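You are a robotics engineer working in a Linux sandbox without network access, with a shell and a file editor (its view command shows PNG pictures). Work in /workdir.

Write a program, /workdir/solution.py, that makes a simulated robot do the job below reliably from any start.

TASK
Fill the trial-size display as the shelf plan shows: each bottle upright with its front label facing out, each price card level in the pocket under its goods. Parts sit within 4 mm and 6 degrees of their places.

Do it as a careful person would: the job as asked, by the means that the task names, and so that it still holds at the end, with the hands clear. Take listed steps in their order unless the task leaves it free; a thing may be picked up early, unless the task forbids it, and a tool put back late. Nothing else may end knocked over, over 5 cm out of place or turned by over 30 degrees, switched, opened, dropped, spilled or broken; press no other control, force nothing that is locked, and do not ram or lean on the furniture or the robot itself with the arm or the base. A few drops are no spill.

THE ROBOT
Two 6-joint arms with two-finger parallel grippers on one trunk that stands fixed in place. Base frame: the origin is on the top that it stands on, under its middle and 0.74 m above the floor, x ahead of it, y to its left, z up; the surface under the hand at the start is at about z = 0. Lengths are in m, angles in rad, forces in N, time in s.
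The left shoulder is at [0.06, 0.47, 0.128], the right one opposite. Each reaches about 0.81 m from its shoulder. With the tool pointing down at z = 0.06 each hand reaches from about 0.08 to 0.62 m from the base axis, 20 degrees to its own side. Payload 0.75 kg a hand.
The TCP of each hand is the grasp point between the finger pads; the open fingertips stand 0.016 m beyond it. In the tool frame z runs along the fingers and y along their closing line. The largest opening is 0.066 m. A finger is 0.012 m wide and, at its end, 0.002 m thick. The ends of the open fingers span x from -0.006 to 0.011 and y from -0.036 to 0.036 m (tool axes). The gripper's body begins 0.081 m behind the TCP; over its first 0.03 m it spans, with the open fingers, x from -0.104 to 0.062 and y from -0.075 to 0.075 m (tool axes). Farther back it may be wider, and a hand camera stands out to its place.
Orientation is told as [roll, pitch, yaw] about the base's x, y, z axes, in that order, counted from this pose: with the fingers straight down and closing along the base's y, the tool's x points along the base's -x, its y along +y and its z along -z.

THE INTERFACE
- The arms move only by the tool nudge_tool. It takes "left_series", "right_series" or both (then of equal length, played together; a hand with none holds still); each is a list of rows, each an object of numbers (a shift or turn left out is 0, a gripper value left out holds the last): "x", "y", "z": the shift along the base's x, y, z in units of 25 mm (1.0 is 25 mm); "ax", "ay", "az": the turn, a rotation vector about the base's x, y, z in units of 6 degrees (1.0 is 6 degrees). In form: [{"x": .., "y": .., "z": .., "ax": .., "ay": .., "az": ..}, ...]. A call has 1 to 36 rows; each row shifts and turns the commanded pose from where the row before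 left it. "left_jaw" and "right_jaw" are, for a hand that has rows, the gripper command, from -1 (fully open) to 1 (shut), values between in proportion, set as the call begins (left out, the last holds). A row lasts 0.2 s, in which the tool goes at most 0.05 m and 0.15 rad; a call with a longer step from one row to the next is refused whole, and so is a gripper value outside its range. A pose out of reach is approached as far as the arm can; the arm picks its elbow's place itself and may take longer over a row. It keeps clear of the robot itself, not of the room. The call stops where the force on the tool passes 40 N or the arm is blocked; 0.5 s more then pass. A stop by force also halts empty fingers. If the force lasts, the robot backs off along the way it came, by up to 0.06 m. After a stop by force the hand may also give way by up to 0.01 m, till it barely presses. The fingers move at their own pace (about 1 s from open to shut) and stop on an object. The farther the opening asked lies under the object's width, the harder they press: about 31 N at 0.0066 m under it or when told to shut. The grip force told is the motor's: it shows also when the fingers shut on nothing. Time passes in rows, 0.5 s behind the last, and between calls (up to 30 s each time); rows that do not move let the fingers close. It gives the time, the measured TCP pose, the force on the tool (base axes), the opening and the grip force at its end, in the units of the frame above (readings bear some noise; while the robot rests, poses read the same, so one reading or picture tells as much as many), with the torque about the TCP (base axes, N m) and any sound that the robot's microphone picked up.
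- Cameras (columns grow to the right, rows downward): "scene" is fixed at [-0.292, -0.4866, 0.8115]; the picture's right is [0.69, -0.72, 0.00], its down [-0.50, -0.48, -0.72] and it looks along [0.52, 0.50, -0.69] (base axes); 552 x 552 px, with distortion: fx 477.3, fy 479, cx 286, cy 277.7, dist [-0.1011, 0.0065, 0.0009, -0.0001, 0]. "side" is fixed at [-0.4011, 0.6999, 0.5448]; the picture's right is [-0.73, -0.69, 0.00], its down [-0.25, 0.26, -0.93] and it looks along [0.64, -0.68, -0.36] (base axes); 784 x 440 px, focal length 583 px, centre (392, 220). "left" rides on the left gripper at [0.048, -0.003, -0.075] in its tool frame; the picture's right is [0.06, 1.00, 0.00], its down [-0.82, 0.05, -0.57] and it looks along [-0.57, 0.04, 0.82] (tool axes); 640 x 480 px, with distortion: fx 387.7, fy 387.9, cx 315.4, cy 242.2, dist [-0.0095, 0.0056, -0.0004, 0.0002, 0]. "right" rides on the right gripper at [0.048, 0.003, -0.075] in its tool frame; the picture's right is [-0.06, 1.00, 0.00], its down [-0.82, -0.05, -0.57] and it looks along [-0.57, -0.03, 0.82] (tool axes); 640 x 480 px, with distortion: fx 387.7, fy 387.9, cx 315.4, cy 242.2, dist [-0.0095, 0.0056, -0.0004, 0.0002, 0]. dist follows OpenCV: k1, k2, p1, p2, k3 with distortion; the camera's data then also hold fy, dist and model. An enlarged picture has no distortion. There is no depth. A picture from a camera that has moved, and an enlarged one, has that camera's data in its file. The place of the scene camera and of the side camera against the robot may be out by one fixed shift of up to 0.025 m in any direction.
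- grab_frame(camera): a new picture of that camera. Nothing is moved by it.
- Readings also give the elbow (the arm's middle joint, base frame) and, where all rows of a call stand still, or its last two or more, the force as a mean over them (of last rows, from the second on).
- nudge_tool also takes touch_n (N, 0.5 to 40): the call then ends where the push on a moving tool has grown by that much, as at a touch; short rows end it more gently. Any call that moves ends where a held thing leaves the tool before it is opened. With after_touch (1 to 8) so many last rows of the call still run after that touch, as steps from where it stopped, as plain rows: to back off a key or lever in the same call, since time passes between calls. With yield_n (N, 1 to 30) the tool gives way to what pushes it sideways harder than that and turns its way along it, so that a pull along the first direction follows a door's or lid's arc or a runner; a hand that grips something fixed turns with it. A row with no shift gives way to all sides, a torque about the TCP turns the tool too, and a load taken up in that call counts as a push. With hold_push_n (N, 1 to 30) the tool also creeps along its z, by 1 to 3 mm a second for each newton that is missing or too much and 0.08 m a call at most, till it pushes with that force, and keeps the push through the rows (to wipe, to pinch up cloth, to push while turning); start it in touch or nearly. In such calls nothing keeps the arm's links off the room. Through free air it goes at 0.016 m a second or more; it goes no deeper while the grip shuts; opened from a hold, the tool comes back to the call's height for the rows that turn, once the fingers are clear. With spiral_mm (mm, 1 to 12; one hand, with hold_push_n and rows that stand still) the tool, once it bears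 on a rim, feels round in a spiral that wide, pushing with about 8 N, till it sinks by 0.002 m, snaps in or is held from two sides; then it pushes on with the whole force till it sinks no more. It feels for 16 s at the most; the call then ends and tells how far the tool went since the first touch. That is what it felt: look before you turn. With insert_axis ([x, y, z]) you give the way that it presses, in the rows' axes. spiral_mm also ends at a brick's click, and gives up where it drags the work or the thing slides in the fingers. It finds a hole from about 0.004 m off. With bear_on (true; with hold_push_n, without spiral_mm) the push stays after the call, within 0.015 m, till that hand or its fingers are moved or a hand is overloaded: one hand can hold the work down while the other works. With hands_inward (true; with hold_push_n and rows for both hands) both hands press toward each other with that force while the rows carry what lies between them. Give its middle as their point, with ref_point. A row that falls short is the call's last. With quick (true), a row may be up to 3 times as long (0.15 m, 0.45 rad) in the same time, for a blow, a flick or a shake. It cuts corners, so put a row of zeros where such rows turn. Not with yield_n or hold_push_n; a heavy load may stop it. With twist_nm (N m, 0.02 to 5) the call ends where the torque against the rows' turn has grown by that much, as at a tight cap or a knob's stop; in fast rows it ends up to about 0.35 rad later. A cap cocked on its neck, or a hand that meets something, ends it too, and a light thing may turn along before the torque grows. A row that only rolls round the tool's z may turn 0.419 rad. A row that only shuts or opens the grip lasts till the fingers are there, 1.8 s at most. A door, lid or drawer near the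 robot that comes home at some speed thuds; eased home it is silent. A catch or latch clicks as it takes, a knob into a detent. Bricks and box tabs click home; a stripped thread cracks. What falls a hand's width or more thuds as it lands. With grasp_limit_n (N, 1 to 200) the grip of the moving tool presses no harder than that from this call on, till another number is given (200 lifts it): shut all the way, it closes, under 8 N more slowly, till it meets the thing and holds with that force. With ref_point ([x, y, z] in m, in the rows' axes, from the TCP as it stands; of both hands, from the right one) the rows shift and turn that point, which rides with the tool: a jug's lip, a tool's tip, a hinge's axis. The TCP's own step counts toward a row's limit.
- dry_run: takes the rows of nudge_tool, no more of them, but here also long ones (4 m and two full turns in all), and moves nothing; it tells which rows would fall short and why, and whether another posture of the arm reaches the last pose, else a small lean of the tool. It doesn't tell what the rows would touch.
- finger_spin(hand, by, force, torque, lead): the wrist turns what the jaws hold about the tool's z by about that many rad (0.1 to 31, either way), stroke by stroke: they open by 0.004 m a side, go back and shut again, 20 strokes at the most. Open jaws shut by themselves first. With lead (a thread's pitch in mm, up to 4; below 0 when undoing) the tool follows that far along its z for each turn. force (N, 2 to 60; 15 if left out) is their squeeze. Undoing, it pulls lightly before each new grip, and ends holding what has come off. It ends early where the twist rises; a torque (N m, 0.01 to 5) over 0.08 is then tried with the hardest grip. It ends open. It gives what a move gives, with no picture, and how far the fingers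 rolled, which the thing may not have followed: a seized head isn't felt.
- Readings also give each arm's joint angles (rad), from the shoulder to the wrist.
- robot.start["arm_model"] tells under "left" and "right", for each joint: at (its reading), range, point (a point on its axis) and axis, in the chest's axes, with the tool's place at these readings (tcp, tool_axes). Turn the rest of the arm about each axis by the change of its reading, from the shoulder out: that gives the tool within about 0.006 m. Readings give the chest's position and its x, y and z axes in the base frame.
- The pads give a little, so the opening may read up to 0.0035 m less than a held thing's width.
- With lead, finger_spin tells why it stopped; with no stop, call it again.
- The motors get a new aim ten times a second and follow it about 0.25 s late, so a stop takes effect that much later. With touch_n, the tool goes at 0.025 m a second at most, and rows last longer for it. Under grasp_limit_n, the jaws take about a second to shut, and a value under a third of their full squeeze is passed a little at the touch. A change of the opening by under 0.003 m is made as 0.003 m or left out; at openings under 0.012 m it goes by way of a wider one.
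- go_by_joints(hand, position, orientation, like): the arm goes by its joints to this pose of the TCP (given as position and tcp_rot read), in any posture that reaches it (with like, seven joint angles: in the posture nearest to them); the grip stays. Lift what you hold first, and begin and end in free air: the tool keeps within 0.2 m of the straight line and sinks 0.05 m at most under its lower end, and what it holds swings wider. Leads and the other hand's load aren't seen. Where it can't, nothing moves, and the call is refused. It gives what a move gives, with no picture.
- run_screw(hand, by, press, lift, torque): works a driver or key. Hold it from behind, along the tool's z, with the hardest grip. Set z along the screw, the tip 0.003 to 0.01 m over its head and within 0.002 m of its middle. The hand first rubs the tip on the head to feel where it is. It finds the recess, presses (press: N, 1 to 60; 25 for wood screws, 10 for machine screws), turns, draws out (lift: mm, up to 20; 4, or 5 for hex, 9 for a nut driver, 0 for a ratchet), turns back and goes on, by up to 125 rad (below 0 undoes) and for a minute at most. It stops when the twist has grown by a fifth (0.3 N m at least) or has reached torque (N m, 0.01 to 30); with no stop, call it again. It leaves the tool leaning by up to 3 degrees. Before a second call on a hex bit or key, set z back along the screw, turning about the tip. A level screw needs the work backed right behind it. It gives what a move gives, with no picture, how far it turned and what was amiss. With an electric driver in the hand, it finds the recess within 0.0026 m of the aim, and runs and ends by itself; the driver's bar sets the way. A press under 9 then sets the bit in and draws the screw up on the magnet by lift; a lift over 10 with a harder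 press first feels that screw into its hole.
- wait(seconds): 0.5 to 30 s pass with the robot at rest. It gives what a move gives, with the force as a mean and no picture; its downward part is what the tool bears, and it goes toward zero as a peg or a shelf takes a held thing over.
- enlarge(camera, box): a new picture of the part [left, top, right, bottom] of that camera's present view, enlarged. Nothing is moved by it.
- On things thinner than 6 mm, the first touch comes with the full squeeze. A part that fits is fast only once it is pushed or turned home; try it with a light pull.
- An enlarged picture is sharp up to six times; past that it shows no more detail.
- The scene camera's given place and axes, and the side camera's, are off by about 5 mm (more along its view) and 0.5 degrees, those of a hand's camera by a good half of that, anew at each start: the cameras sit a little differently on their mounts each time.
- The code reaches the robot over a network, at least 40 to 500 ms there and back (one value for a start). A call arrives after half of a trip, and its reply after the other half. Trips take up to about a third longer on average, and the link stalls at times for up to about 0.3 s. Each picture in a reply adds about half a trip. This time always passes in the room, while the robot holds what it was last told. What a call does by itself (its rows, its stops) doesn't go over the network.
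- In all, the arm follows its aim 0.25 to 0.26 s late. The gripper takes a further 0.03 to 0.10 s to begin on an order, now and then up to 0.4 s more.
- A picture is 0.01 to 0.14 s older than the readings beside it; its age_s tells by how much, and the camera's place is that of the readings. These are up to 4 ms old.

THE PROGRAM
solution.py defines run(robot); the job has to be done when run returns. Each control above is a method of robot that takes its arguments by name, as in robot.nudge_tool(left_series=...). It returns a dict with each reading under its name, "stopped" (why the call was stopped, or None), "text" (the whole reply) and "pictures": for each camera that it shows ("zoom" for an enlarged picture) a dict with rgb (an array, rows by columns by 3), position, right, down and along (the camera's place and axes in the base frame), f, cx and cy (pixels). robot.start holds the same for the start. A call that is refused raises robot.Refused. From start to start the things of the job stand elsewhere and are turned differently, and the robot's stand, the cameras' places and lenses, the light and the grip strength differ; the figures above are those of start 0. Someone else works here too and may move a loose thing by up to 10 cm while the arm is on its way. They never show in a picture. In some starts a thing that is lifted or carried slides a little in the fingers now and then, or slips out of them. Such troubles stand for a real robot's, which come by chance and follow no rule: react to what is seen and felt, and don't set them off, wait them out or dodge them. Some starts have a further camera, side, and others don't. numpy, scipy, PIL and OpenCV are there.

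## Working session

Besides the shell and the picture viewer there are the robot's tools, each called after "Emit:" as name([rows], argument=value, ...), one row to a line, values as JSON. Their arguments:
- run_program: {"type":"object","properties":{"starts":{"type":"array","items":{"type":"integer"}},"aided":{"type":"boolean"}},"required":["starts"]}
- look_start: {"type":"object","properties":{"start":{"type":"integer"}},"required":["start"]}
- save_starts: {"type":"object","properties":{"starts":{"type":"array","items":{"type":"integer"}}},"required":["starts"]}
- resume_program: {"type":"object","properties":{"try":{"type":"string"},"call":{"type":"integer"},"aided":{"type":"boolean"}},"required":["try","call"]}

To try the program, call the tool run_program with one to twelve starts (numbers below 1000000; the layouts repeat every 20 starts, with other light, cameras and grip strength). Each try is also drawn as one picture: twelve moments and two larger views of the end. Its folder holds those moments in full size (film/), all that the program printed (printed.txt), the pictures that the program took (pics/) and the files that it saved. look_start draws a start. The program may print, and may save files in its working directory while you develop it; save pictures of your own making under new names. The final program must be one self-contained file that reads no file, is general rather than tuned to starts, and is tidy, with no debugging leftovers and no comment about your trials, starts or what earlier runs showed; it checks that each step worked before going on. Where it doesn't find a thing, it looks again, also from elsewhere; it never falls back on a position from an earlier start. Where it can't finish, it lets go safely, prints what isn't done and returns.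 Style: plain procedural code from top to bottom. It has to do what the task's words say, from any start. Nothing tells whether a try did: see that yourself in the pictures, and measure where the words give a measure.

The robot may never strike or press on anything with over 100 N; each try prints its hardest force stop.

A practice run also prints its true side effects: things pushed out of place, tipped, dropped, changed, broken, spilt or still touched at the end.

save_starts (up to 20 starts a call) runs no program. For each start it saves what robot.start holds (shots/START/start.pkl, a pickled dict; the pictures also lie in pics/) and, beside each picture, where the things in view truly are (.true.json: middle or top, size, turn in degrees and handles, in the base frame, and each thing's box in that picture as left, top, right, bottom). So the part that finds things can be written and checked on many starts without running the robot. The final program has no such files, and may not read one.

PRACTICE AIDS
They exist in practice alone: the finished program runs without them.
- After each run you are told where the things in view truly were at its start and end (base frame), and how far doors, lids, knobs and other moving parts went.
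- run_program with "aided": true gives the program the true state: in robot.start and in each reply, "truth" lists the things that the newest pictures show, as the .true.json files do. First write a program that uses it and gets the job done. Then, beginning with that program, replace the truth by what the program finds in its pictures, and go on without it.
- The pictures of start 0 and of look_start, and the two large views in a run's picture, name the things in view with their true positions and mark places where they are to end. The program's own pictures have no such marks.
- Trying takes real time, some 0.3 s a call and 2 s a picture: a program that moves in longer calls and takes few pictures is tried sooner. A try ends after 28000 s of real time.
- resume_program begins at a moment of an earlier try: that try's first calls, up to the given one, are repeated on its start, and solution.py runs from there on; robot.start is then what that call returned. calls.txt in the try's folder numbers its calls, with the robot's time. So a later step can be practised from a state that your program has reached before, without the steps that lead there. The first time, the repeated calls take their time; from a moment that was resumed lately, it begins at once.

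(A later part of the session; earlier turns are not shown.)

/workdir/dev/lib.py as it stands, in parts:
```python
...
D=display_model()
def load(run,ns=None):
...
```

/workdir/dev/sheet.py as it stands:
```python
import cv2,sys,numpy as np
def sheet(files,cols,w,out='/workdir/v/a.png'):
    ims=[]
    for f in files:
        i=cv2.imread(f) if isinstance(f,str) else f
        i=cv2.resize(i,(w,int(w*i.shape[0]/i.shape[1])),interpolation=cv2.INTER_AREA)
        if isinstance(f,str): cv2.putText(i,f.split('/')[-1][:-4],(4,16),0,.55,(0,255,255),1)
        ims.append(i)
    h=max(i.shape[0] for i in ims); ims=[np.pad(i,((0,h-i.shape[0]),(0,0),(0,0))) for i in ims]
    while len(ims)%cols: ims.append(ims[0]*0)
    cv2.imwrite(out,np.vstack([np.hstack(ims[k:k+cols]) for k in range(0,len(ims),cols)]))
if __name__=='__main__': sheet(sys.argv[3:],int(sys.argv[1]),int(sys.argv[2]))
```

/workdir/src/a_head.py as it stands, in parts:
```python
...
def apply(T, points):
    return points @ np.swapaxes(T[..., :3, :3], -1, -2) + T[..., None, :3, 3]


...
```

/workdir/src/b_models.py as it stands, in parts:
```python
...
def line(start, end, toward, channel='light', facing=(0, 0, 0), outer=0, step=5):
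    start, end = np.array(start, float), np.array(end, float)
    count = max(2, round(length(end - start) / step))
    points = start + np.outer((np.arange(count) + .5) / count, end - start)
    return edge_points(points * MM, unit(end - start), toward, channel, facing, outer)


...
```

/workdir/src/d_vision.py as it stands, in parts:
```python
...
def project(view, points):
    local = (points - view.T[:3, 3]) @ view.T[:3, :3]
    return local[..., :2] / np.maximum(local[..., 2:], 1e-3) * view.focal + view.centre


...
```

View /workdir/v/a.png

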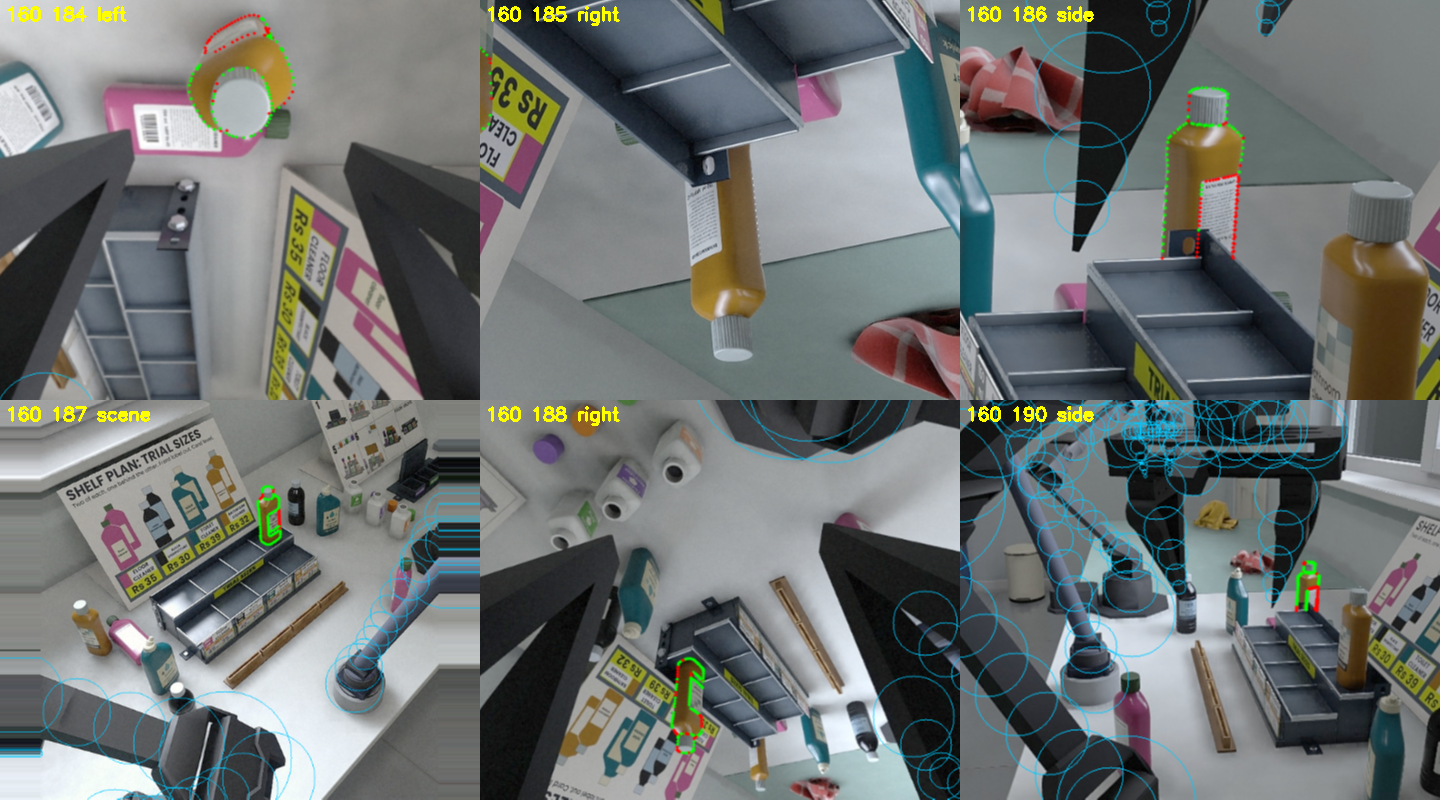

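```bash
cd /workdir && sed -n 1,103p src/b_models.py; cat dev/dbg.py
```

```text
# ---------------------------------------------------------------- the things, in mm
# A thing's origin is the middle of its foot; its front faces -x and its z points up.

# How much an edge brightens each kind of channel, as weights on the roots of red, green and blue.
CHANNELS = {'light': (.5, .5, 0), 'dark': (-.35, -.35, -.3), 'pink': (.5, -1, .5), 'amber': (.7, .3, -1),
            'teal': (-1, .6, .4), 'green': (0, 1, 0), 'any': (0, 0, 0)}
COLOURS = ['pink', 'amber', 'teal', 'dark', 'pale', 'yellow', 'slate', 'green', 'wood', 'red', 'goods']

# sections: height, half depth, half width, side shift and squareness, from the foot to the top
# labels: half angle, foot and top of the front label and of the back label
# band: foot and top of the dark band that only the front label has
# crisp: the share of its edges that a picture usually shows
BOTTLES = {
    'floor cleaner': Record(
        colour='pink', cap='green', crisp=.53, collar=125.6, band=(24.3, 37.5),
        sections=[(0, 12.4, 24.4, 0, 3.2), (3.8, 16.6, 27.6, 0, 3.2), (12, 16.9, 27.9, 0, 3.2), (45.4, 16.6, 27.1, 0, 3.3),
                  (95.1, 16.9, 28.2, 0, 3.3), (107.1, 16.3, 28.1, 0, 3), (114.8, 14.6, 22.9, 0, 2.6), (123.1, 11, 11.4, 0, 2.1),
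                  (125.6, 10, 10, 0, 2), (125.6, 11.8, 11.8, 0, 2), (144.7, 11.8, 11.8, 0, 2), (145.7, 11, 11, 0, 2)],
        labels=[(54.2, 24.3, 90.3), (50.3, 24, 90.1)]),
    'toilet cleaner': Record(
        colour='teal', cap='pale', crisp=.47, collar=128.5, band=(11, 26),
        sections=[(0, 13.6, 28.2, -.5, 3), (4.9, 17.4, 30.8, -.5, 3.4), (83.6, 17.6, 31.3, -.5, 3.5), (95.2, 16.8, 31.6, -.3, 3),
                  (107, 14.1, 25.6, 6.3, 2.8), (119.2, 12.3, 18.7, 11.4, 2.5), (125, 11.5, 15, 11, 2.3), (128.5, 10, 10, 7.3, 2),
                  (128.5, 11.1, 11.1, 7.3, 2), (138.4, 11.1, 11.1, 7.3, 2), (138.4, 9, 8.2, 5.4, 2), (144, 5.5, 6.7, 2.6, 2),
                  (150, 2.5, 2, -2.4, 2)],
        labels=[(57, 26, 84.4), (53, 11, 84.7)]),
    'bathroom cleaner': Record(
        colour='amber', cap='pale', crisp=.57, collar=126.6, band=(27.6, 40.5),
        sections=[(0, 14.1, 21.3, 0, 3.3), (3.8, 16.9, 24.2, 0, 3.3), (16.5, 17.1, 24.5, 0, 3.4), (26.3, 16.6, 22.7, 0, 3.7),
                  (95.3, 16.8, 22.4, 0, 3.6), (106.5, 17.2, 24.2, 0, 3.5), (115, 17.2, 24.2, 0, 3.3), (121.7, 13.8, 17.6, 0, 2.6),
                  (126.6, 10, 10, 0, 2), (126.6, 12, 12, 0, 2), (144.9, 12, 12, 0, 2), (145.9, 11, 11, 0, 2)],
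        labels=[(52.1, 27.6, 92.6), (47.4, 27.2, 92.7)]),
    'disinfectant': Record(
        colour='dark', cap='pale', crisp=.75, collar=117.2, band=(34.4, 43.1),
        sections=[(0, 20.4, 20.4, 0, 2), (5.2, 22.7, 22.7, 0, 2), (88.7, 22.7, 22.7, 0, 2), (96.6, 21.4, 21.4, 0, 2),
                  (104.7, 16.7, 16.7, 0, 2), (112.7, 10.3, 10.3, 0, 2), (117.2, 9.5, 9.5, 0, 2), (117.2, 11.3, 11.3, 0, 2),
                  (130.8, 11.3, 11.3, 0, 2), (131.8, 10.5, 10.5, 0, 2)],
        labels=[(58.8, 43.1, 77.9), (50.4, 34.4, 77.8)]),
}


def edge_points(points, along, toward, channel, facing=(0, 0, 0), outer=0):
    """Rows of: point, direction, side on which the channel is higher, channel, face normal, outline flag."""
    parts = [points, along, toward, CHANNELS[channel], facing, [outer]]
    return np.hstack([np.broadcast_to(part, (len(points), np.shape(part)[-1])) for part in parts])


def line(start, end, toward, channel='light', facing=(0, 0, 0), outer=0, step=5):
    start, end = np.array(start, float), np.array(end, float)
    count = max(2, round(length(end - start) / step))
    points = start + np.outer((np.arange(count) + .5) / count, end - start)
    return edge_points(points * MM, unit(end - start), toward, channel, facing, outer)


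def spots(points, normal, colour):
    """Rows of: point, surface normal and the number of the colour there."""
    return np.column_stack([points * MM, np.broadcast_to(normal, points.shape), np.full(len(points), COLOURS.index(colour))])


def balls_at(points, radius):
    return np.column_stack([points, np.broadcast_to(radius, len(points))]) * MM


def hold_at(point, azimuths, steepest, thickness, opening, pads=(4, 0, 7)):
    """A way to hold a thing: the tool poses that put this spot of the pads on this point, with the fingers closing level."""
    azimuth, pitch = grid(azimuths, np.arange(-steepest, steepest + 1, 7.5)).T * DEG
    pads = np.array(pads) * MM
    return Record(grasps=pose(np.array(point) * MM, pointing(azimuth, pitch)) @ pose(-pads), pads=pads,
                  thickness=thickness * MM, opening=opening * MM)


def section_at(sections, z):
    return [np.interp(z, sections[:, 0], column) for column in sections.T[1:]]


def skin(z, depth, width, shift, squareness, angle):
    radius = (abs(np.cos(angle) / depth) ** squareness + abs(np.sin(angle) / width) ** squareness) ** (-1 / squareness)
    return np.stack(np.broadcast_arrays(-radius * np.cos(angle), shift + radius * np.sin(angle), z), -1)


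def bottle_model(spec):
    sections = np.array(spec.sections, float)
    closed = np.vstack([sections[0] * [1, .01, .01, 1, 1], sections, sections[-1] * [1, .01, .01, 1, 1]])
    rings = np.vstack([np.linspace(a, b, int(length((b - a)[:3]) / 5) + 1, endpoint=False)
                       for a, b in zip(closed, closed[1:])] + [closed[-1]])
    angles = np.arange(48) * 2 * np.pi / 48
    mesh = skin(*rings.T[:, :, None], angles)
    middles = (mesh[1:] + mesh[:-1]) / 2
    normals = np.cross(np.diff(mesh, axis=0), np.roll(middles, -1, 1) - np.roll(middles, 1, 1))
    areas, normals = length(normals).ravel(), unit(normals)

    def surface(z, angle):
        return skin(z, *section_at(sections, z), angle)

    edges = []
    on_label = np.zeros(middles.shape[:2], bool)
    for middle, (half, foot, top) in zip((0, np.pi), spec.labels):
        half *= DEG
        on_label |= (np.cos(angles - middle) > np.cos(half)) & (middles[..., 2] > foot) & (middles[..., 2] < top)
        across, upward = np.linspace(-.85, .85, 12) * half + middle, np.arange(foot + 3, top - 2, 3.)
        for z, angle, rise, swing in ((foot, across, -1, 0), (top, across, 1, 0),
                                      (upward, middle - half, 0, -1), (upward, middle + half, 0, 1)):
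            z, angle = np.broadcast_arrays(z, angle)


# ======== development hooks
import pickle, sys, time, traceback
LOG = []
DBG = Record(truth={}, n=0, t0=time.process_time(), time=0, out=open('log.txt', 'w'), tag='')
np.set_printoptions(linewidth=200, suppress=True, precision=1)
U6 = np.array([1e3] * 3 + [57.3] * 3)
def note(*a): print('%.0f' % DBG.time, *a, file=DBG.out, flush=True)
_print = print
def print(*a, **k):
    _print(*a, **k)
    if not k: note('PRINT', *a)
class Spy:
    def __init__(s, robot): s.robot, s.start = robot, robot.start; s.keep(robot.start)
    def keep(s, r):
        DBG.last = r; DBG.time = r.get('time', DBG.time); DBG.calls = getattr(DBG, 'calls', -1) + 1
        if r.get('pictures'): DBG.now = r.get('truth') or []
        for k in r:
            if 'sound' in k or 'heard' in k: note('SOUND', k, r[k])
        if r.get('stopped') or any('reach' in k for k in r): note('STOP call', DBG.calls, r.get('stopped'), [(k, r[k]) for k in r if 'reach' in k or 'force' in k])
    def __getattr__(s, name):
        def call(**k):
            r = getattr(s.robot, name)(**k); s.keep(r); return r
        return call
_take = take
def take(world, name, middle=None, radius=0):
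    v = _take(world, name, middle, radius); DBG.n += 1; v.n = DBG.n; v.truth = DBG.now; DBG.world = world
    cv2.imwrite('im%03d.jpg' % DBG.n, v.rgb[..., ::-1], [1, 93, cv2.IMWRITE_JPEG_SAMPLING_FACTOR, 0x111111])
    LOG.append(dict(n=DBG.n, name=name, T=v.T, focal=v.focal, centre=v.centre, balls=v.balls, covariance=v.covariance, q=getattr(v, 'q', None), time=DBG.time,
                    free=np.packbits(v.free), truth=DBG.now, tag=DBG.tag, display=world.display.T, call=DBG.calls, view=v,
                    arms={a.name: dict(q=a.q, gap=a.gap, errors=a.errors, mount=a.mount, held=a.held and a.held.name) for a in world.arms},
                    parts=[(p.sort, p.kind, p.T) for p in world.parts], fixtures=[f.T for f in world.fixtures]))
    flush(9)
    return v
def flush(keep):
    for d in LOG[:max(len(LOG) - keep, 0)]:
        if 'view' in d: v = d.pop('view'); d.update(T1=v.T, cov1=v.covariance)
_settle = settle
def settle(world, arm, T, *a):
    c = DBG.calls; m0 = offset(true_tool(arm, arm.q), T) * U6; _settle(world, arm, T, *a)
    note('      settle', DBG.calls - c, m0, offset(true_tool(arm, arm.q), T) * U6, DBG.last.get(arm.name + '_contact_force'))
_set_fingers = set_fingers
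def set_fingers(world, arm, gap):
    _set_fingers(world, arm, gap); note('      fingers %.1f -> %.1f' % (gap * 1e3, arm.gap * 1e3), DBG.last[arm.name + '_gripper_force'])
_choose = choose
def choose(world):
    t = time.process_time(); c = _choose(world)
    if c and hasattr(c, 'start'): note('SHOVE call', DBG.calls, c.part.name, c.arm.name, c.cost, middle_of(c.part) * 1e3, c.start[:3, 3] * 1e3, c.end[:3, 3] * 1e3)
    elif c:
        G = c.target @ c.grasp
        note('CARRY call', DBG.calls, c.part.name, c.arm.name, 'cost %.1f thick %.0f' % (c.cost, c.hold.thickness * 1e3), c.part.T[:3, 3] * 1e3, '->', c.target[:3, 3] * 1e3, 'az %.0f pitch %.0f' % (heading(G) / DEG, np.arctan2(-G[2, 0], -G[2, 2]) / DEG), 'cpu %.1f' % (time.process_time() - t))
    else: note('NO CARRY')
    return c
_find_part = find_bottle
def find_bottle(world, part, views, near=None):
    t = time.process_time(); f = _find_part(world, part, views, near)
    note('  find', part.name, near is not None, describe(world, part, f, views), 'cpu %.1f' % (time.process_time() - t)); return f
def tell(what, world, part, f, views, expected):
    if not hasattr(f, 'T'): return note(what, 'nothing')
    note(what, getattr(part, 'name', 'slot'), describe(world, part, f, views), 'moved', offset(f.T, expected) * U6, 'sd', np.sqrt(np.diag(f.covariance)) * U6, ' '.join('%s%d/%d' % (v.name[:2], b, a) for v, (a, b) in zip(views, f.support)))
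_refit = refit
def refit(world, part, views, *a):
    f = _refit(world, part, views, *a); DBG.fits = getattr(DBG, 'fits', []) + [(f, views)] if DBG.tag else []
    if sys._getframe(1).f_code.co_name == 'check': DBG.cs.append('%s %.2f/%.1f' % (part.kind[:2], f.score, miss(part, f)))
    if getattr(DBG, 'all', 0): tell('   inspect', world, part, f, views, part.T)
    return f
_locate = locate
def locate(world, part, views):
    f = _locate(world, part, views); tell('   locate', world, part, f, views, part.T); return f
_measure_held = measure_held
def measure_held(world, carry):
    DBG.fits = []; T = carry.part.T; DBG.tag = carry.part.name + ' held'
    try: _measure_held(world, carry)
    finally:
        DBG.tag = ''
        if DBG.fits: f, views = max(DBG.fits, key=lambda e: e[0].score); tell('   held%d' % len(DBG.fits), world, carry.part, f, views, T); note('      to go', offset(f.T, carry.target) * U6)
def describe(world, part, f, views):
    if not hasattr(f, 'T'): return 'nothing'
    s = 'im%d-%d score %.2f q %.2f col %.2f front %.1f at %s %.0f tilt %.0f' % (views[0].n, views[-1].n, f.score, quality(f), colour_score(f, f.views, box_set(solids(world, part))), f.front, f.T[:3, 3] * 1e3, heading(f.T) / DEG, np.arccos(min(f.T[2, 2], 1)) / DEG)
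    if not hasattr(DBG, 'y0'):
        ys = [t['centre'][1] - dy for d in LOG[:12] for t in d['truth'] for k, dy in (('disinfectant price', .138), ('bathroom cleaner price', .046), ('floor cleaner price', -.046), ('toilet cleaner price', -.138)) if k in t['name']]
        if ys: DBG.y0 = np.median(ys)
    ts = [t for v in views for t in v.truth if getattr(part, 'kind', 'trial') in t['name'] and part.sort in t['name']]
    if ts and hasattr(DBG, 'y0'):
        F = world.display.T @ pose((-.3534, -DBG.y0, -.001)); mid = (inverse(F) @ f.T @ pose(part.model.middle[0]))
        t = min(ts, key=lambda t: length(mid[:3, 3] - t['centre']))
        s += ' | err %s yaw %.0f truetilt %d' % ((mid[:3, 3] - t['centre']) * 1e3, (heading(mid) / DEG - t['yaw'] - 90 + 180) % 360 - 180, t['tilt'])
    return s
_survey = survey
def survey(world):
    vs = _survey(world); note('survey', [(v.name, bool(v.sure)) for v in vs], world.display.T[:2, 3] * 1e3, '%.1f' % (heading(world.display.T) / DEG), [a.errors[:9] * 1e3 for a in world.arms]); return vs
def final(world):
    ts = {(t['name'], tuple(t['centre'])): t for n in world.cameras for t in take(world, n).truth if 'trial' in t['name']}.values()
    for p in world.places:
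        t = min([t for t in ts if p.kind in t['name'] and p.sort in t['name']], key=lambda t: abs(t['centre'][0] - (.2808, .3973, .3293)[p.row]), default=None)
        y = (inverse(world.display.T) @ p.T)[1, 3]
        note('FINAL', p.kind, p.row, 'tries', p.tries, 'miss %.2f' % (miss(p.part, p) if p.part else 99), t and (np.array(t['centre'])[:2] - [(.2808, .3973, .3293)[p.row], y + DBG.y0]) * 1e3, t and (t['centre'][2], t['yaw'] + 90, t['tilt']))
def attempt(step, *a):
    try: step(*a)
    except Exception as e:
        print('%s: %s' % (step.__name__, str(e)[:110]))
        if not isinstance(e, Trouble): traceback.print_exc(file=sys.stdout)
        return False
    return True
_check = check
def check(world, parts, views, tolerance):
    DBG.cs = []; _check(world, parts, views, tolerance); note('  watch', ' '.join(DBG.cs))
_inspect = inspect
def inspect(world):
    note('INSPECT'); DBG.all = True
    try: _inspect(world)
    finally: DBG.all = False
_find_again = find_again
def find_again(world, part, views):
    note('  AGAIN', part.name); a, DBG.all = getattr(DBG, 'all', 0), False
    try: _find_again(world, part, views)
    finally: DBG.all = a
_run = run
def run(robot):
    try: _run(Spy(robot))
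    except Exception: traceback.print_exc(file=sys.stdout)
    try: final(DBG.world)
    except Exception: traceback.print_exc(file=sys.stdout)
    flush(0); pickle.dump(LOG, open('log.pkl', 'wb')); print('mem', __import__('resource').getrusage(0).ru_maxrss // 1024, 'cpu %.0f' % (time.process_time() - DBG.t0), 'pics', DBG.n, 'calls', DBG.calls, 'time', DBG.time)
```

```bash
cd /workdir && sed -n 133,227p src/b_models.py
```

```text
def frame_lines(y, z, inside, channel):
    """The four sides of a rectangle that is printed on a card; inside is 1 if the channel is higher there."""
    corners = [(-.5, y[0], z[0]), (-.5, y[1], z[0]), (-.5, y[1], z[1]), (-.5, y[0], z[1])]
    return [line(a, b, inside * np.cross((1, 0, 0), unit(np.subtract(b, a))), channel, (-1, 0, 0), step=2.5)
            for a, b in zip(corners, corners[1:] + corners[:1])]


def card_model(colour):
    front, patch = (-1, 0, 0), grid([0], [18.5, 21, 34, 37], [30.5, 35, 39.5, 44, 49])
    foot, right, _, left = frame_lines((-39, 39), (0, 51), 1, 'any')
    edges = [foot, right, left] + frame_lines((-37.7, 15.5), (29.3, 49.3), 1, 'light')
    edges += [line((x, -39, 51), (x, 39, 51), (-x * 2, 0, 0), 'light', UP, step=3) for x in (-.5, .5)]
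    edges.append(line((-.5, -38, 28.1), (-.5, 38, 28.1), -UP, 'light', front, step=2.5))
    for y in ((-36.4, -1.1), (1.1, 36.4)):
        foot, right, _, left = frame_lines(y, (2, 20), -1, 'amber')
        edges += [foot, right, left] + [line((-.5, y[0], z), (-.5, y[1], z), way * UP, 'green', front, step=2.5) for z, way in ((20, -1), (25.9, 1))]
    return Record(
        edges=np.vstack(edges), boxes=np.array([[(-.5, -39, 0), (.5, 39, 51)]]) * MM, middle=np.array([[0, 0, 25.5]]) * MM,
        patch=spots(patch, front, colour),
        spots=np.vstack([spots(patch, front, colour),
                         spots(grid([0], np.linspace(-33, 11, 6), [31, 39.5, 47]), front, 'pale'),
                         spots(grid([0], [-34, -5, 5, 9, 30, 34], [23]), front, 'red'),
                         spots(grid([0], [-38, 0, 38], [21, 26.5]), front, 'yellow')]),
        balls=balls_at(grid([0], np.linspace(-38, 38, 5), [1, 25, 50]), 2),
        hold=hold_at((0, 0, 46), [-90, 90], 45, 1, 17), lift=50 * MM, poise=35 * MM, dip=23 * MM)


def rail_model():
    front, back, half, along = -12.5, 16, 184, np.linspace(-178, 178, 19)
    edges = [line((x, -half, z), (x, half, z), (np.sign(x), 0, z - 2.5), outer=1, step=9) for x in (front, back) for z in (0, 5)]
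    edges += [line((front, y, z), (back, y, z), (0, np.sign(y), z - 2.5), outer=1, step=1.5) for y in (-half, half) for z in (0, 5)]
    boxes = [[(front, -half, 0), (back, half, 5)], [(-4.5, -181, 0), (-2.5, 181, 24.5)], [(2.5, -181, 0), (4.5, 181, 24.5)]]
    slots = grid([0], [138, 46, -46, -138], [4]) * MM
    cards = [card_model('goods').spots[::3] + np.r_[slot, 0, 0, 0, 0] for slot in slots]
    return Record(boxes=np.array(boxes) * MM, edges=np.vstack(edges), slots=slots, spots=np.vstack([
        *cards, spots(grid([-8, 11], along, [5]), UP, 'wood'), spots(grid([-35, 38], along[::3], [0]), UP, 'pale'),
        spots(grid([-8, -2, 4, 10], [-178, -172, 172, 178], [5]), UP, 'wood'),
        spots(grid([-8, -2, 4, 10], [-200, -192, 192, 200], [0]), UP, 'pale')]))


def display_model():
    half, lip, rails = 181, (-79, 11.3), [(-59.5, 41, 9), (9.4, 71.2, 77.5)]
    boxes = [[(lip[0], -half, 0), (-68, half, lip[1])], [(-68, -half, 0), (9, half, 41)],
             [(9, -half, 0), (79.5, half, 71.2)], [(77.5, -half, 0), (79.5, half, 94.3)]]
    edges = [line((x, -half, z), (x, half, z), toward, outer=1)
             for x, z, toward in ((lip[0], 0, (-1, 0, -1)), (*lip, (-1, 0, 1)), (79.5, 94.3, (1, 0, 1)))]
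    for front, floor, back in rails:
        boxes.append([(front, -half, floor), (front + 2.7, half, floor + 6)])
        edges += [line((front + 1.35 - 1.35 * s, -half, floor + 6), (front + 1.35 - 1.35 * s, half, floor + 6), (s, 0, 0))
                  for s in (-1, 1)]
        for y in (-180, -90, 0, 90, 180):
            boxes.append([(front + 2.7, y - 1.35, floor), (back, y + 1.35, floor + 7.8)])
            edges += [line((front + 5, y + 1.35 * s, floor + 7.8), (back - 2, y + 1.35 * s, floor + 7.8), (0, -s, 0), step=2.5)
                      for s in (-1, 1) if y * s < 180]
    for s in (-1, 1):
        y = s * half
        edges += [line((a, y, 0), (b, y, 0), (0, s, -1), outer=1) for a, b in ((lip[0], -48), (-13, 57))]
        edges += [line((x, y, a), (x, y, b), (-1, s, 0), outer=1) for x, a, b in ((lip[0], 0, lip[1]), (-68, lip[1], 41), (9, 49, 71))]
        edges += [line((8.7, s * 75.3, 51.3), (8.7, s * 75.3, 70.7), (0, -s, 0), step=1.3),
                  line((8.7, -75.3, 61 + 9.7 * s), (8.7, 75.3, 61 + 9.7 * s), (0, 0, -s), step=2.5)]
    across = np.linspace(-165, 165, 10)
    return Record(boxes=np.array(boxes) * MM, edges=np.vstack(edges), spots=np.vstack([
        spots(grid([9], np.linspace(-68, 68, 14), [61]), (-1, 0, 0), 'yellow'),
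        spots(grid([9], [-160, -110, 110, 160], [61]), (-1, 0, 0), 'slate'),
        spots(grid([-68], across, [20]), (-1, 0, 1), 'slate'), spots(grid([77], across, [82]), (-1, 0, 1), 'slate'),
        *[spots(grid([-50, -15, 20, 55], [s * half], [25]), (0, s, 0), 'slate') for s in (-1, 1)],
        spots(grid([-105], across, [0]), UP, 'pale'), spots(grid([-60, -30, 0, 30, 60], [-215, 215], [0]), UP, 'pale')]))


def on_board(across, upward):
    """Points on the leaning face of the shelf plan; across runs to the left."""
    u, w = grid(across, upward).T
    return np.column_stack([w * np.sin(28 * DEG), u, 2 + w * np.cos(28 * DEG)])


def board_model():
    normal, lanes = (-np.cos(28 * DEG), 0, np.sin(28 * DEG)), np.array([148.5, 49.5, -49.5, -148.5])
    steps = [[(z * np.tan(28 * DEG) - 2, -210, z), (193, 210, z + 33.2)] for z in np.arange(8) * 33.2]
    drawings = [spots(np.vstack([on_board(lane + np.array([-3, 6, 15]), [99, 170, 177]), on_board(lane - np.array([14, 23]), [198])]),
                      normal, 'goods') for lane in lanes]
    return Record(boxes=np.array(steps) * MM, drawings=drawings, spots=np.vstack([
        *drawings, spots(on_board(np.add.outer(lanes, [-42, -10, 20, 42]).ravel(), [27, 46]), normal, 'yellow'),
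        spots(on_board([-198, -99, 0, 99, 198], [30, 60, 84]), normal, 'slate'),
        spots(on_board([-195, -99, 0, 99, 195], [105, 150, 200, 243]), normal, 'pale'),
        spots(on_board(lanes - 10, [66]), normal, 'pale')]))


def fingers_model():
    """The outline of the fully open fingers in the tool frame, as the hand's own camera sees it."""
    return Record(boxes=np.zeros((0, 2, 3)), edges=np.vstack([
        line((a[0], y, a[1]), (b[0], y, b[1]), toward, step=step) for y in (-33, 33) for a, b, toward, step in (
            ((-.3, 15.9), (8, 15.9), UP, .5), ((-1.5, 14.9), (-8.4, -29), (-1, 0, 0), 1.5), ((9.6, 14.9), (22.1, -24), (1, 0, 0), 1.5))]))
```

```bash
cd /workdir && cat src/d_vision.py
```

```text
# ---------------------------------------------------------------- pictures

def project(view, points):
    local = (points - view.T[:3, 3]) @ view.T[:3, :3]
    return local[..., :2] / np.maximum(local[..., 2:], 1e-3) * view.focal + view.centre


def sample(image, pixels):
    pixels = pixels.astype(np.float32)
    return cv2.remap(image, pixels[..., 0], pixels[..., 1], cv2.INTER_LINEAR)


def make_view(picture):
    rgb = np.ascontiguousarray(picture['rgb'])
    focal, centre = np.array([picture['f'], picture.get('fy', picture['f'])]), np.array([picture['cx'], picture['cy']])
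    free = np.ones(rgb.shape[:2], np.uint8)
    if picture.get('dist') is not None:
        K = np.array([[focal[0], 0, centre[0]], [0, focal[1], centre[1]], [0, 0, 1]])
        rgb, free = [cv2.undistort(image, K, np.array(picture['dist'], float)) for image in (rgb, free)]
    axes = Rotation.from_matrix(np.array([picture['right'], picture['down'], picture['along']], float).T).as_matrix()
    roots = cv2.GaussianBlur(np.sqrt(rgb.astype(np.float32)), (0, 0), .7)
    return Record(rgb=rgb, focal=focal, centre=centre, T=pose(picture['position'], axes), balls=np.zeros((0, 4)),
                  free=cv2.erode(free, np.ones((7, 7), np.uint8), borderValue=0),
                  slopes=[cv2.Sobel(roots, -1, *order) / 8 for order in ((1, 0), (0, 1))])


def box_set(things):
    """All boxes of these things: the way into each box's frame, and its two corners."""
    frames = [inverse(thing.T) for thing in things for _ in thing.model.boxes]
    return np.reshape(frames, (-1, 4, 4)), np.reshape([box for thing in things for box in thing.model.boxes], (-1, 2, 3))


def behind_boxes(eye, points, boxes, grow=-.2 * MM):
    frames, corners = boxes
    starts = apply(frames, points)
    rays = apply(frames, eye[None]) - starts + 1e-9
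    a, b = (corners[:, :1] - grow - starts) / rays, (corners[:, 1:] + grow - starts) / rays
    enter, leave = np.minimum(a, b).max(-1), np.maximum(a, b).min(-1)
    return ((leave > np.maximum(enter, 0)) & (enter < 1)).any(0)


def in_sight(view, points, boxes):
    eye = view.T[:3, 3]
    pixels = np.clip(project(view, points), 0, np.array(view.free.shape[::-1]) - 1).astype(int)
    seen = (view.free[pixels[:, 1], pixels[:, 0]] > 0) & ((points - eye) @ view.T[:3, 2] > .03)
    rays, balls = points[seen] - eye, view.balls[:, :3] - eye
    depths = unit(rays) @ balls.T
    shaded = (length(balls) ** 2 - depths ** 2 < view.balls[:, 3] ** 2) & (depths > 0) & (depths < length(rays)[:, None])
    seen[seen] = ~shaded.any(1) & ~behind_boxes(eye, points[seen], boxes)
    return seen


def bottle_outline(model, eye):
    """The edge points of a bottle that show from eye, all in the bottle's own frame."""
    front = ((eye - model.middles) * model.normals).sum(-1)
    edges = [model.edges]
    for axis in (0, 1):
        onward = np.roll(front, -1, axis)
        ring, angle = np.nonzero(front * onward < 0)
        share = (front / (front - onward + 1e-12))[ring, angle, None]
        normals = unit(model.normals[ring, angle] * (1 - share) + np.roll(model.normals, -1, axis)[ring, angle] * share)
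        points = model.mesh[ring + 1, angle] if axis == 0 else (
            model.middles[ring, angle] * (1 - share) + np.roll(model.middles, -1, 1)[ring, angle] * share)
        along = unit(np.cross(normals, eye - points))
        real = ring < len(front) - 1 if axis == 0 else abs(normals[:, 2]) < .99
        cap = (points[:, 2] >= model.collar - 1e-5)
        edges += [edge_points(points[part], along[part], -normals[part], channel)
                  for part, channel in ((real & cap, 'any'), (real & ~cap, model.colour))]
    edges = np.vstack(edges)
    edges = edges[np.unique(np.round(edges[:, :3] / (2.5 * MM)) @ [1, 100, 10000], return_index=True)[1]]
    steps = edges[:, None, :3] + unit(eye - edges[:, :3])[:, None] * np.geomspace(2 * MM, .14, 22)[:, None]
    depth, width, shift, squareness = section_at(model.sections, steps[..., 2])
    level = (abs(steps[..., 0] / depth) ** squareness + abs((steps[..., 1] - shift) / width) ** squareness) ** (1 / squareness)
    return edges[~((level < .97) & (steps[..., 2] > 0) & (steps[..., 2] < model.sections[-1, 0])).any(1)]


def edges_in_sight(thing, view, others):
    """The thing's edge points that this view should show, in the base frame."""
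    model, eye = thing.model, apply(inverse(thing.T), view.T[None, :3, 3])[0]
    edges = bottle_outline(model, eye) if hasattr(model, 'mesh') else model.edges
    rays = unit(eye - edges[:, :3])
    keep = (length(edges[:, 12:15]) == 0) | ((edges[:, 12:15] * rays).sum(1) > .12)
    if edges[:, 15].any():
        own = box_set([Record(T=pose(), model=model)])
        beyond = edges[:, :3] + .4 * MM * edges[:, 6:9]
        beyond -= rays * np.clip(beyond[:, 2:] / np.maximum(rays[:, 2:], 1e-3), 0, 1)
        keep &= ~behind_boxes(eye, edges[:, :3], own) & ~((edges[:, 15] > 0) & behind_boxes(eye, beyond, own, 0))
    edges = edges[keep].copy()
    edges[:, :3] = apply(thing.T, edges[:, :3])
    edges[:, 3:9] = (edges[:, 3:9].reshape(-1, 3) @ thing.T[:3, :3].T).reshape(-1, 6)
    return edges[in_sight(view, edges[:, :3], box_set([other for other in others if other is not thing]))]


def across_edges(view, edges):
    """For each edge point its pixel, and the picture's directions along and across the edge."""
    pixels = project(view, edges[:, :3])
    along = unit(project(view, edges[:, :3] + MM * edges[:, 3:6]) - pixels)
    across = along[:, ::-1] * [1, -1]
    side = ((project(view, edges[:, :3] + MM * edges[:, 6:9]) - pixels) * across).sum(1)
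    return pixels, along, across * np.sign(side)[:, None]


def candidates(view, edges, width):
    """Where, across each edge point, the picture has an edge of the right kind, and how clear that is."""
    pixels, along, across = across_edges(view, edges)
    widths = np.maximum(width * view.focal[0] / ((edges[:, :3] - view.T[:3, 3]) @ view.T[:3, 2]), .9)
    reach = int(np.clip(4.4 * np.median(widths), 8, 50))
    steps = np.outer(np.maximum(3.3 * widths, 4), np.linspace(-1, 1, 2 * reach + 1))
    probes = pixels[:, None] + steps[..., None] * across[:, None]
    slope = sum(sample(view.slopes[k], probes + side * along[:, None]) * across[:, k, None, None]
                for k in (0, 1) for side in (-2, 0, 2)) / 3
    channel = edges[:, None, 9:12]
    slope = np.where(length(channel) > 0, np.maximum((slope * channel).sum(-1), 0), length(slope) * .6)
    before, here, after = slope[:, :-2], slope[:, 1:-1], slope[:, 2:]
    peak = (here > before) & (here >= after) & (sample(view.free, probes[:, 1:-1]) > 0)
    places = steps[:, 1:-1] + (steps[:, 1:2] - steps[:, :1]) * peak * (after - before) / (2 * (2 * here - before - after) + 1e-9)
    clear = peak * here ** 2 / (here ** 2 + .3 ** 2) * (here / (slope.max(1, keepdims=True) + 1e-9)) ** .5
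    best = np.argsort(-clear, 1)[:, :6]
    return Record(pixels=pixels, across=across, widths=widths[:, None], places=np.take_along_axis(places, best, 1),
                  clear=np.take_along_axis(clear, best, 1))


def fit(things, views, loose, widths, others):
    """Shift and turn the loose things and views until the things' edges meet those in the pictures.

    loose holds (item, expected pose, covariance); widths tells, round by round, how many mm an edge may be off.
    Each loose item gets its covariance, each thing its support in each view: (points in sight, points met).
    """
    slots = {id(item): slice(6 * k, 6 * k + 6) for k, (item, _, _) in enumerate(loose)}
    for width in widths:
        pairs = []
        for thing in things:
            thing.support = np.zeros((len(views), 2))
            for k, view in enumerate(views):
                edges = edges_in_sight(thing, view, others)
                if len(edges) > 5:
                    pairs.append((thing, k, apply(inverse(thing.T), edges[:, :3]), candidates(view, edges, width * MM)))
        for _ in range(6):
            H, g = np.zeros((6 * len(loose),) * 2), np.zeros(6 * len(loose))
            for item, expected, covariance in loose:
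                H[slots[id(item)], slots[id(item)]] = np.linalg.inv(covariance)
                g[slots[id(item)]] = np.linalg.solve(covariance, -offset(item.T, expected))
            for thing, k, local, found in pairs:
                view, points = views[k], apply(thing.T, local)
                pixels = project(view, points)
                misses = found.places - ((pixels - found.pixels) * found.across).sum(1, keepdims=True)
                likely = found.clear * np.exp(-.5 * (misses / found.widths) ** 2)
                weights = .3 * likely.sum(1) / (likely.sum(1) + .3) / found.widths[:, 0] ** 2
                pull = found.across * view.focal
                pull = np.column_stack([pull, -(found.across * (pixels - view.centre)).sum(1)]) @ view.T[:3, :3].T
                pull /= ((points - view.T[:3, 3]) @ view.T[:3, 2])[:, None]
                J = np.zeros((len(points), len(g)))
                for item, sign in ((thing, 1), (view, -1)):
                    if id(item) in slots:
                        J[:, slots[id(item)]] = sign * np.hstack([pull, np.cross(points - item.T[:3, 3], pull)])
                H += J.T @ (J * weights[:, None])
                g += J.T @ (weights * (likely * misses).sum(1) / (likely.sum(1) + 1e-9))
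                thing.support[k] = len(points), likely.max(1).sum()
            step = 1.3 * np.linalg.solve(H, g)
            for item, _, _ in loose:
                item.T = nudged(item.T, step[slots[id(item)]])
    for item, _, _ in loose:
        item.covariance = np.linalg.inv(H)[slots[id(item)], slots[id(item)]]


def quality(thing):
    """The share of the thing's edge points that the last fit found in the pictures."""
    return thing.support[:, 1].sum() / (thing.support[:, 0].sum() + 10)


def ramp(value, low, high):
    return np.clip((value - low) / (high - low), 0, 1)


def colour_maps(view):
    """For each of COLOURS, how well every other pixel of the picture suits it (-1 to 1): sharp, and smeared."""
    if not hasattr(view, 'maps'):
        roots = np.sqrt(cv2.pyrDown(view.rgb).astype(np.float32) + 2)
        free = view.free.copy()
        for ball in view.balls[view.balls[:, 2] > .2]:
            depth = (ball[:3] - view.T[:3, 3]) @ view.T[:3, 2]
            if depth > .08:
                cv2.circle(free, project(view, ball[:3]).astype(int), int(ball[3] * view.focal[0] / depth), 0, -1)
        free = free[::2, ::2] > 0
        lowest = roots.min(-1)
        usable = view.free[::2, ::2] > 0
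        roots /= np.median(roots[usable & (lowest >= np.percentile(lowest[usable], 65))], 0)
        light = roots.mean(-1)
        chroma = (roots @ np.array([2 / 2.45, -1 / 2.45 + 1j / 1.41, -1 / 2.45 - 1j / 1.41], np.complex64)) / light
        grey = ramp(abs(chroma), .17, .11)
        share = {'dark': grey * ramp(light, .7, .52), 'slate': grey * ramp(light, .82, .7), 'pale': grey * ramp(light, .62, .76)}
        for colour, hue, width, least in (('pink', -30, 14, .07), ('amber', 38, 8, .15), ('teal', -172, 12, .09),
                                          ('yellow', 66, 9, .18), ('green', 95, 25, .05), ('wood', 25, 12, .07), ('red', 8, 14, .15)):
            share[colour] = np.exp(-.5 * (np.angle(chroma * np.exp(-1j * hue * DEG), deg=True) / width) ** 2) * ramp(abs(chroma), least, 2 * least)
        share['goods'] = np.max([share[spec.colour] for spec in BOTTLES.values()], 0)
        sharp = np.array([share[c] - .5 if c == 'pale' else 1.3 * share[c] - .3 - .5 * share['pale'] for c in COLOURS], np.float32) * free
        smeared = np.array([cv2.GaussianBlur(layer, (0, 0), view.focal[0] / 110) for layer in sharp])
        view.maps = [sharp, np.maximum(smeared, sharp) * free]
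    return view.maps


def look_up(layers, which, points, view):
    """The values of half-size layers at points given in the camera's frame."""
    depth = np.maximum(points[..., 2], 1e-3)
    x, y = [np.clip((points[..., k] / depth * view.focal[k] + view.centre[k]) / 2 + .5, 0, layers.shape[2 - k] - 1).astype(int)
            for k in (0, 1)]
    return layers[which, y, x]


def colour_judge(spot_rows, views, screens=()):
    """A function that tells for poses how well the pictures have these spots' colours, where no screen hides them."""
    def judge(poses, rough):
        rows = spot_rows[::len(spot_rows) // 40 + 1] if len(poses) > 1000 else spot_rows
        total, count, middles = np.zeros(len(poses)), np.zeros(len(poses)), apply(poses, rows[:, :3].mean(0)[None])[:, 0]
        for view in views:
            local = (inverse(view.T) @ poses).astype(np.float32)
            points = apply(local, rows[:, :3].astype(np.float32))
            normals = rows[:, 3:6].astype(np.float32) @ np.swapaxes(local[:, :3, :3], 1, 2)
            values = look_up(colour_maps(view)[rough], rows[:, 6].astype(int), points, view)
            weights = ramp(-np.einsum('psk,psk->ps', points, normals) / (abs(points[..., 2]) + 1e-3), .1, .4) * (values != 0)
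            weights[behind_boxes(view.T[:3, 3], middles, box_set(screens))] = 0
            total, count = total + (values * weights).sum(1), count + weights.sum(1)
        return total / (count + .25 * len(rows))
    return judge


def edge_judge(thing, view):
    """A function that tells for poses near the thing's own how well its light and dark edges meet the picture's."""
    wide = Record(**{**vars(view), 'free': np.ones((3000, 3000), np.uint8), 'centre': view.centre + 1200})
    edges = edges_in_sight(thing, wide, [])[::3]
    across = across_edges(view, edges)[2]
    directions = np.round(np.arctan2(across[:, 1], across[:, 0]) / (np.pi / 8)).astype(int) % 16
    points = apply(inverse(thing.T), edges[:, :3]).astype(np.float32)
    gx, gy = [slope[..., :2].mean(-1) for slope in view.slopes]
    layers = []
    for angle in np.arange(16) * np.pi / 8:
        slope = np.maximum(gx * np.cos(angle) + gy * np.sin(angle) - 2 * abs(gy * np.cos(angle) - gx * np.sin(angle)), 0)
        layers.append(cv2.pyrDown((slope ** 2 / (slope ** 2 + .25 ** 2) * view.free).astype(np.float32)))
    blur = view.focal[0] / 390
    layers = [np.array([cv2.GaussianBlur(layer, (0, 0), width) - cv2.GaussianBlur(layer, (0, 0), 5 * blur) for layer in layers])
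              for width in (.7 * blur, 1.8 * blur)]
    return lambda poses, rough: look_up(layers[rough], directions, apply((inverse(view.T) @ poses).astype(np.float32), points), view).sum(1)


def climb(judge, poses, scatter):
    """Improve on these poses by ever smaller random steps; gives the best pose and its score."""
    for scale in (1, .8, .6, .4, .3, .2, .12):
        tries = poses[rng.integers(len(poses), size=260)]
        poses = np.vstack([poses, nudged(tries, rng.normal(size=(len(tries), 6)) * np.sqrt(np.diag(scatter)) * scale)])
        scores = judge(poses, scale > .5)
        poses = poses[np.argsort(-scores)[:8]]
    return poses[0], scores.max()


def search(judge, seeds, count, apart, scatter):
    """Climb from up to count of the best seeds that lie at least so far apart; gives (pose, score), best first."""
    scores = np.concatenate([judge(part, True) for part in np.array_split(seeds, len(seeds) // 4000 + 1)])
    seeds, found = seeds[np.argsort(-scores)[:1500]], []
    while len(seeds) and len(found) < count:
        middles = apply(seeds, .05 * UP[None])[:, 0]
        near = length(middles - middles[0]) < apart
        found.append(climb(judge, seeds[near][:12], scatter))
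        seeds = seeds[~near]
    return sorted(found, key=lambda item: -item[1])


def standing(x, y, yaw, z=(0,)):
    places = grid(x, y, z, yaw)
    return pose(places[:, :3], about(2, places[:, 3]))


def mask_fingers(view, arm):
    on_hand = Record(T=arm.mount, focal=view.focal, centre=view.centre)
    for side in (-1, 1):
        for piece in FINGER_PIECES:
            corners = np.array([(x, side * (arm.gap / 2 / MM + y), z) for z, xs, ys in piece for x in xs for y in ys]) * MM
            pixels = np.clip(project(on_hand, corners), -20000, 20000).astype(np.int32)
            cv2.fillConvexPoly(view.free, cv2.convexHull(pixels), 0)


def find_mount(arm, views):
    """Find how the camera truly sits on the hand, from the open fingers in its pictures."""
    brightest = np.max([view.rgb for view in views], 0)
    right, down, along = arm.mount[:3, :3].T
    view = make_view(dict(rgb=brightest, f=views[0].focal[0], fy=views[0].focal[1], cx=views[0].centre[0], cy=views[0].centre[1],
                          position=arm.mount[:3, 3], right=right, down=down, along=along))
    fingers = Record(model=fingers_model(), T=pose())
    fit([fingers], [view], [(view, arm.mount, spread(2, 2.5, .3, .3))], [4, 2.5, 1.5, .8, .4, .2], [])
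    if quality(fingers) > .4:
        arm.mount = view.T


def search_camera(view, display, others):
    """Find the camera's pose against the display when it is only roughly known; gives the fit's quality."""
    told, steps = view.T, np.arange(-.072, .073, .008)
    seeds = display.T @ standing(steps, steps, np.arange(-8, 9, 2) * DEG, np.arange(-.03, .031, .015))
    best = Record(score=-1)
    for found, _ in search(edge_judge(display, view), seeds, 6, .015, spread(5, 7, 2, 1.5)):
        view.T = guess = display.T @ inverse(found) @ told
        fit([display], [view], [(view, guess, spread(25, 25, 3, 3))], [3, 2, 1.3, .8], others)
        score = display.support[0, 1] / (display.support[0, 0] + 200)
        if score > best.score:
            best = Record(score=score, T=view.T, covariance=view.covariance)
    view.T, view.covariance = best.T, best.covariance
    return best.score
```

```bash
cd /workdir/dev && cat > b5.py <<'E'
from lib import *
import sys
ims=[]
def wire(im,v,T,box,col,k):
    c=apply(T,np.array([[box[i][0],box[j][1],box[l][2]] for i in (0,1) for j in (0,1) for l in (0,1)])); u=(project(v,c)+.5)*k-.5
    for a in range(8):
        for b in (1,2,4):
            if not a&b: cv2.line(im,tuple(int(x) for x in u[a]),tuple(int(x) for x in u[a|b]),col,1,cv2.LINE_AA)
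for a in sys.argv[1:]:
    run,n,s=a.split(':'); n=int(n); s=int(s); v=load(run,[n])[n]; L=pickle.load(open(f'/workdir/runs/{run}/log.pkl','rb')); v.T=L[n-1]['T1']
    k=3; im=cv2.resize((255*(v.rgb[...,::-1]/255.)**.6).astype(np.uint8),None,fx=k,fy=k,interpolation=cv2.INTER_CUBIC)
    for b in D.boxes[[2,3]]: wire(im,v,v.display,b,(0,255,0),k)
    for b in D.boxes[16:]: wire(im,v,v.display,b,(0,0,255),k)
    c=(project(v,apply(v.display,np.array([[.07,s*.18,.08]])))[0]+.5)*k
    ims.append(cv2.getRectSubPix(im,(480,480),tuple(map(float,c))))
while len(ims)%3: ims.append(0*ims[0])
cv2.imwrite('/workdir/v/a.png',cv2.vconcat([cv2.hconcat(ims[k:k+3]) for k in range(0,len(ims),3)]))
E
python3 b5.py 025_start160:184:1 025_start160:185:1 025_start160:186:1 025_start160:186:-1 025_start160:185:-1 025_start160:188:-1
```

```text
(no output)
```

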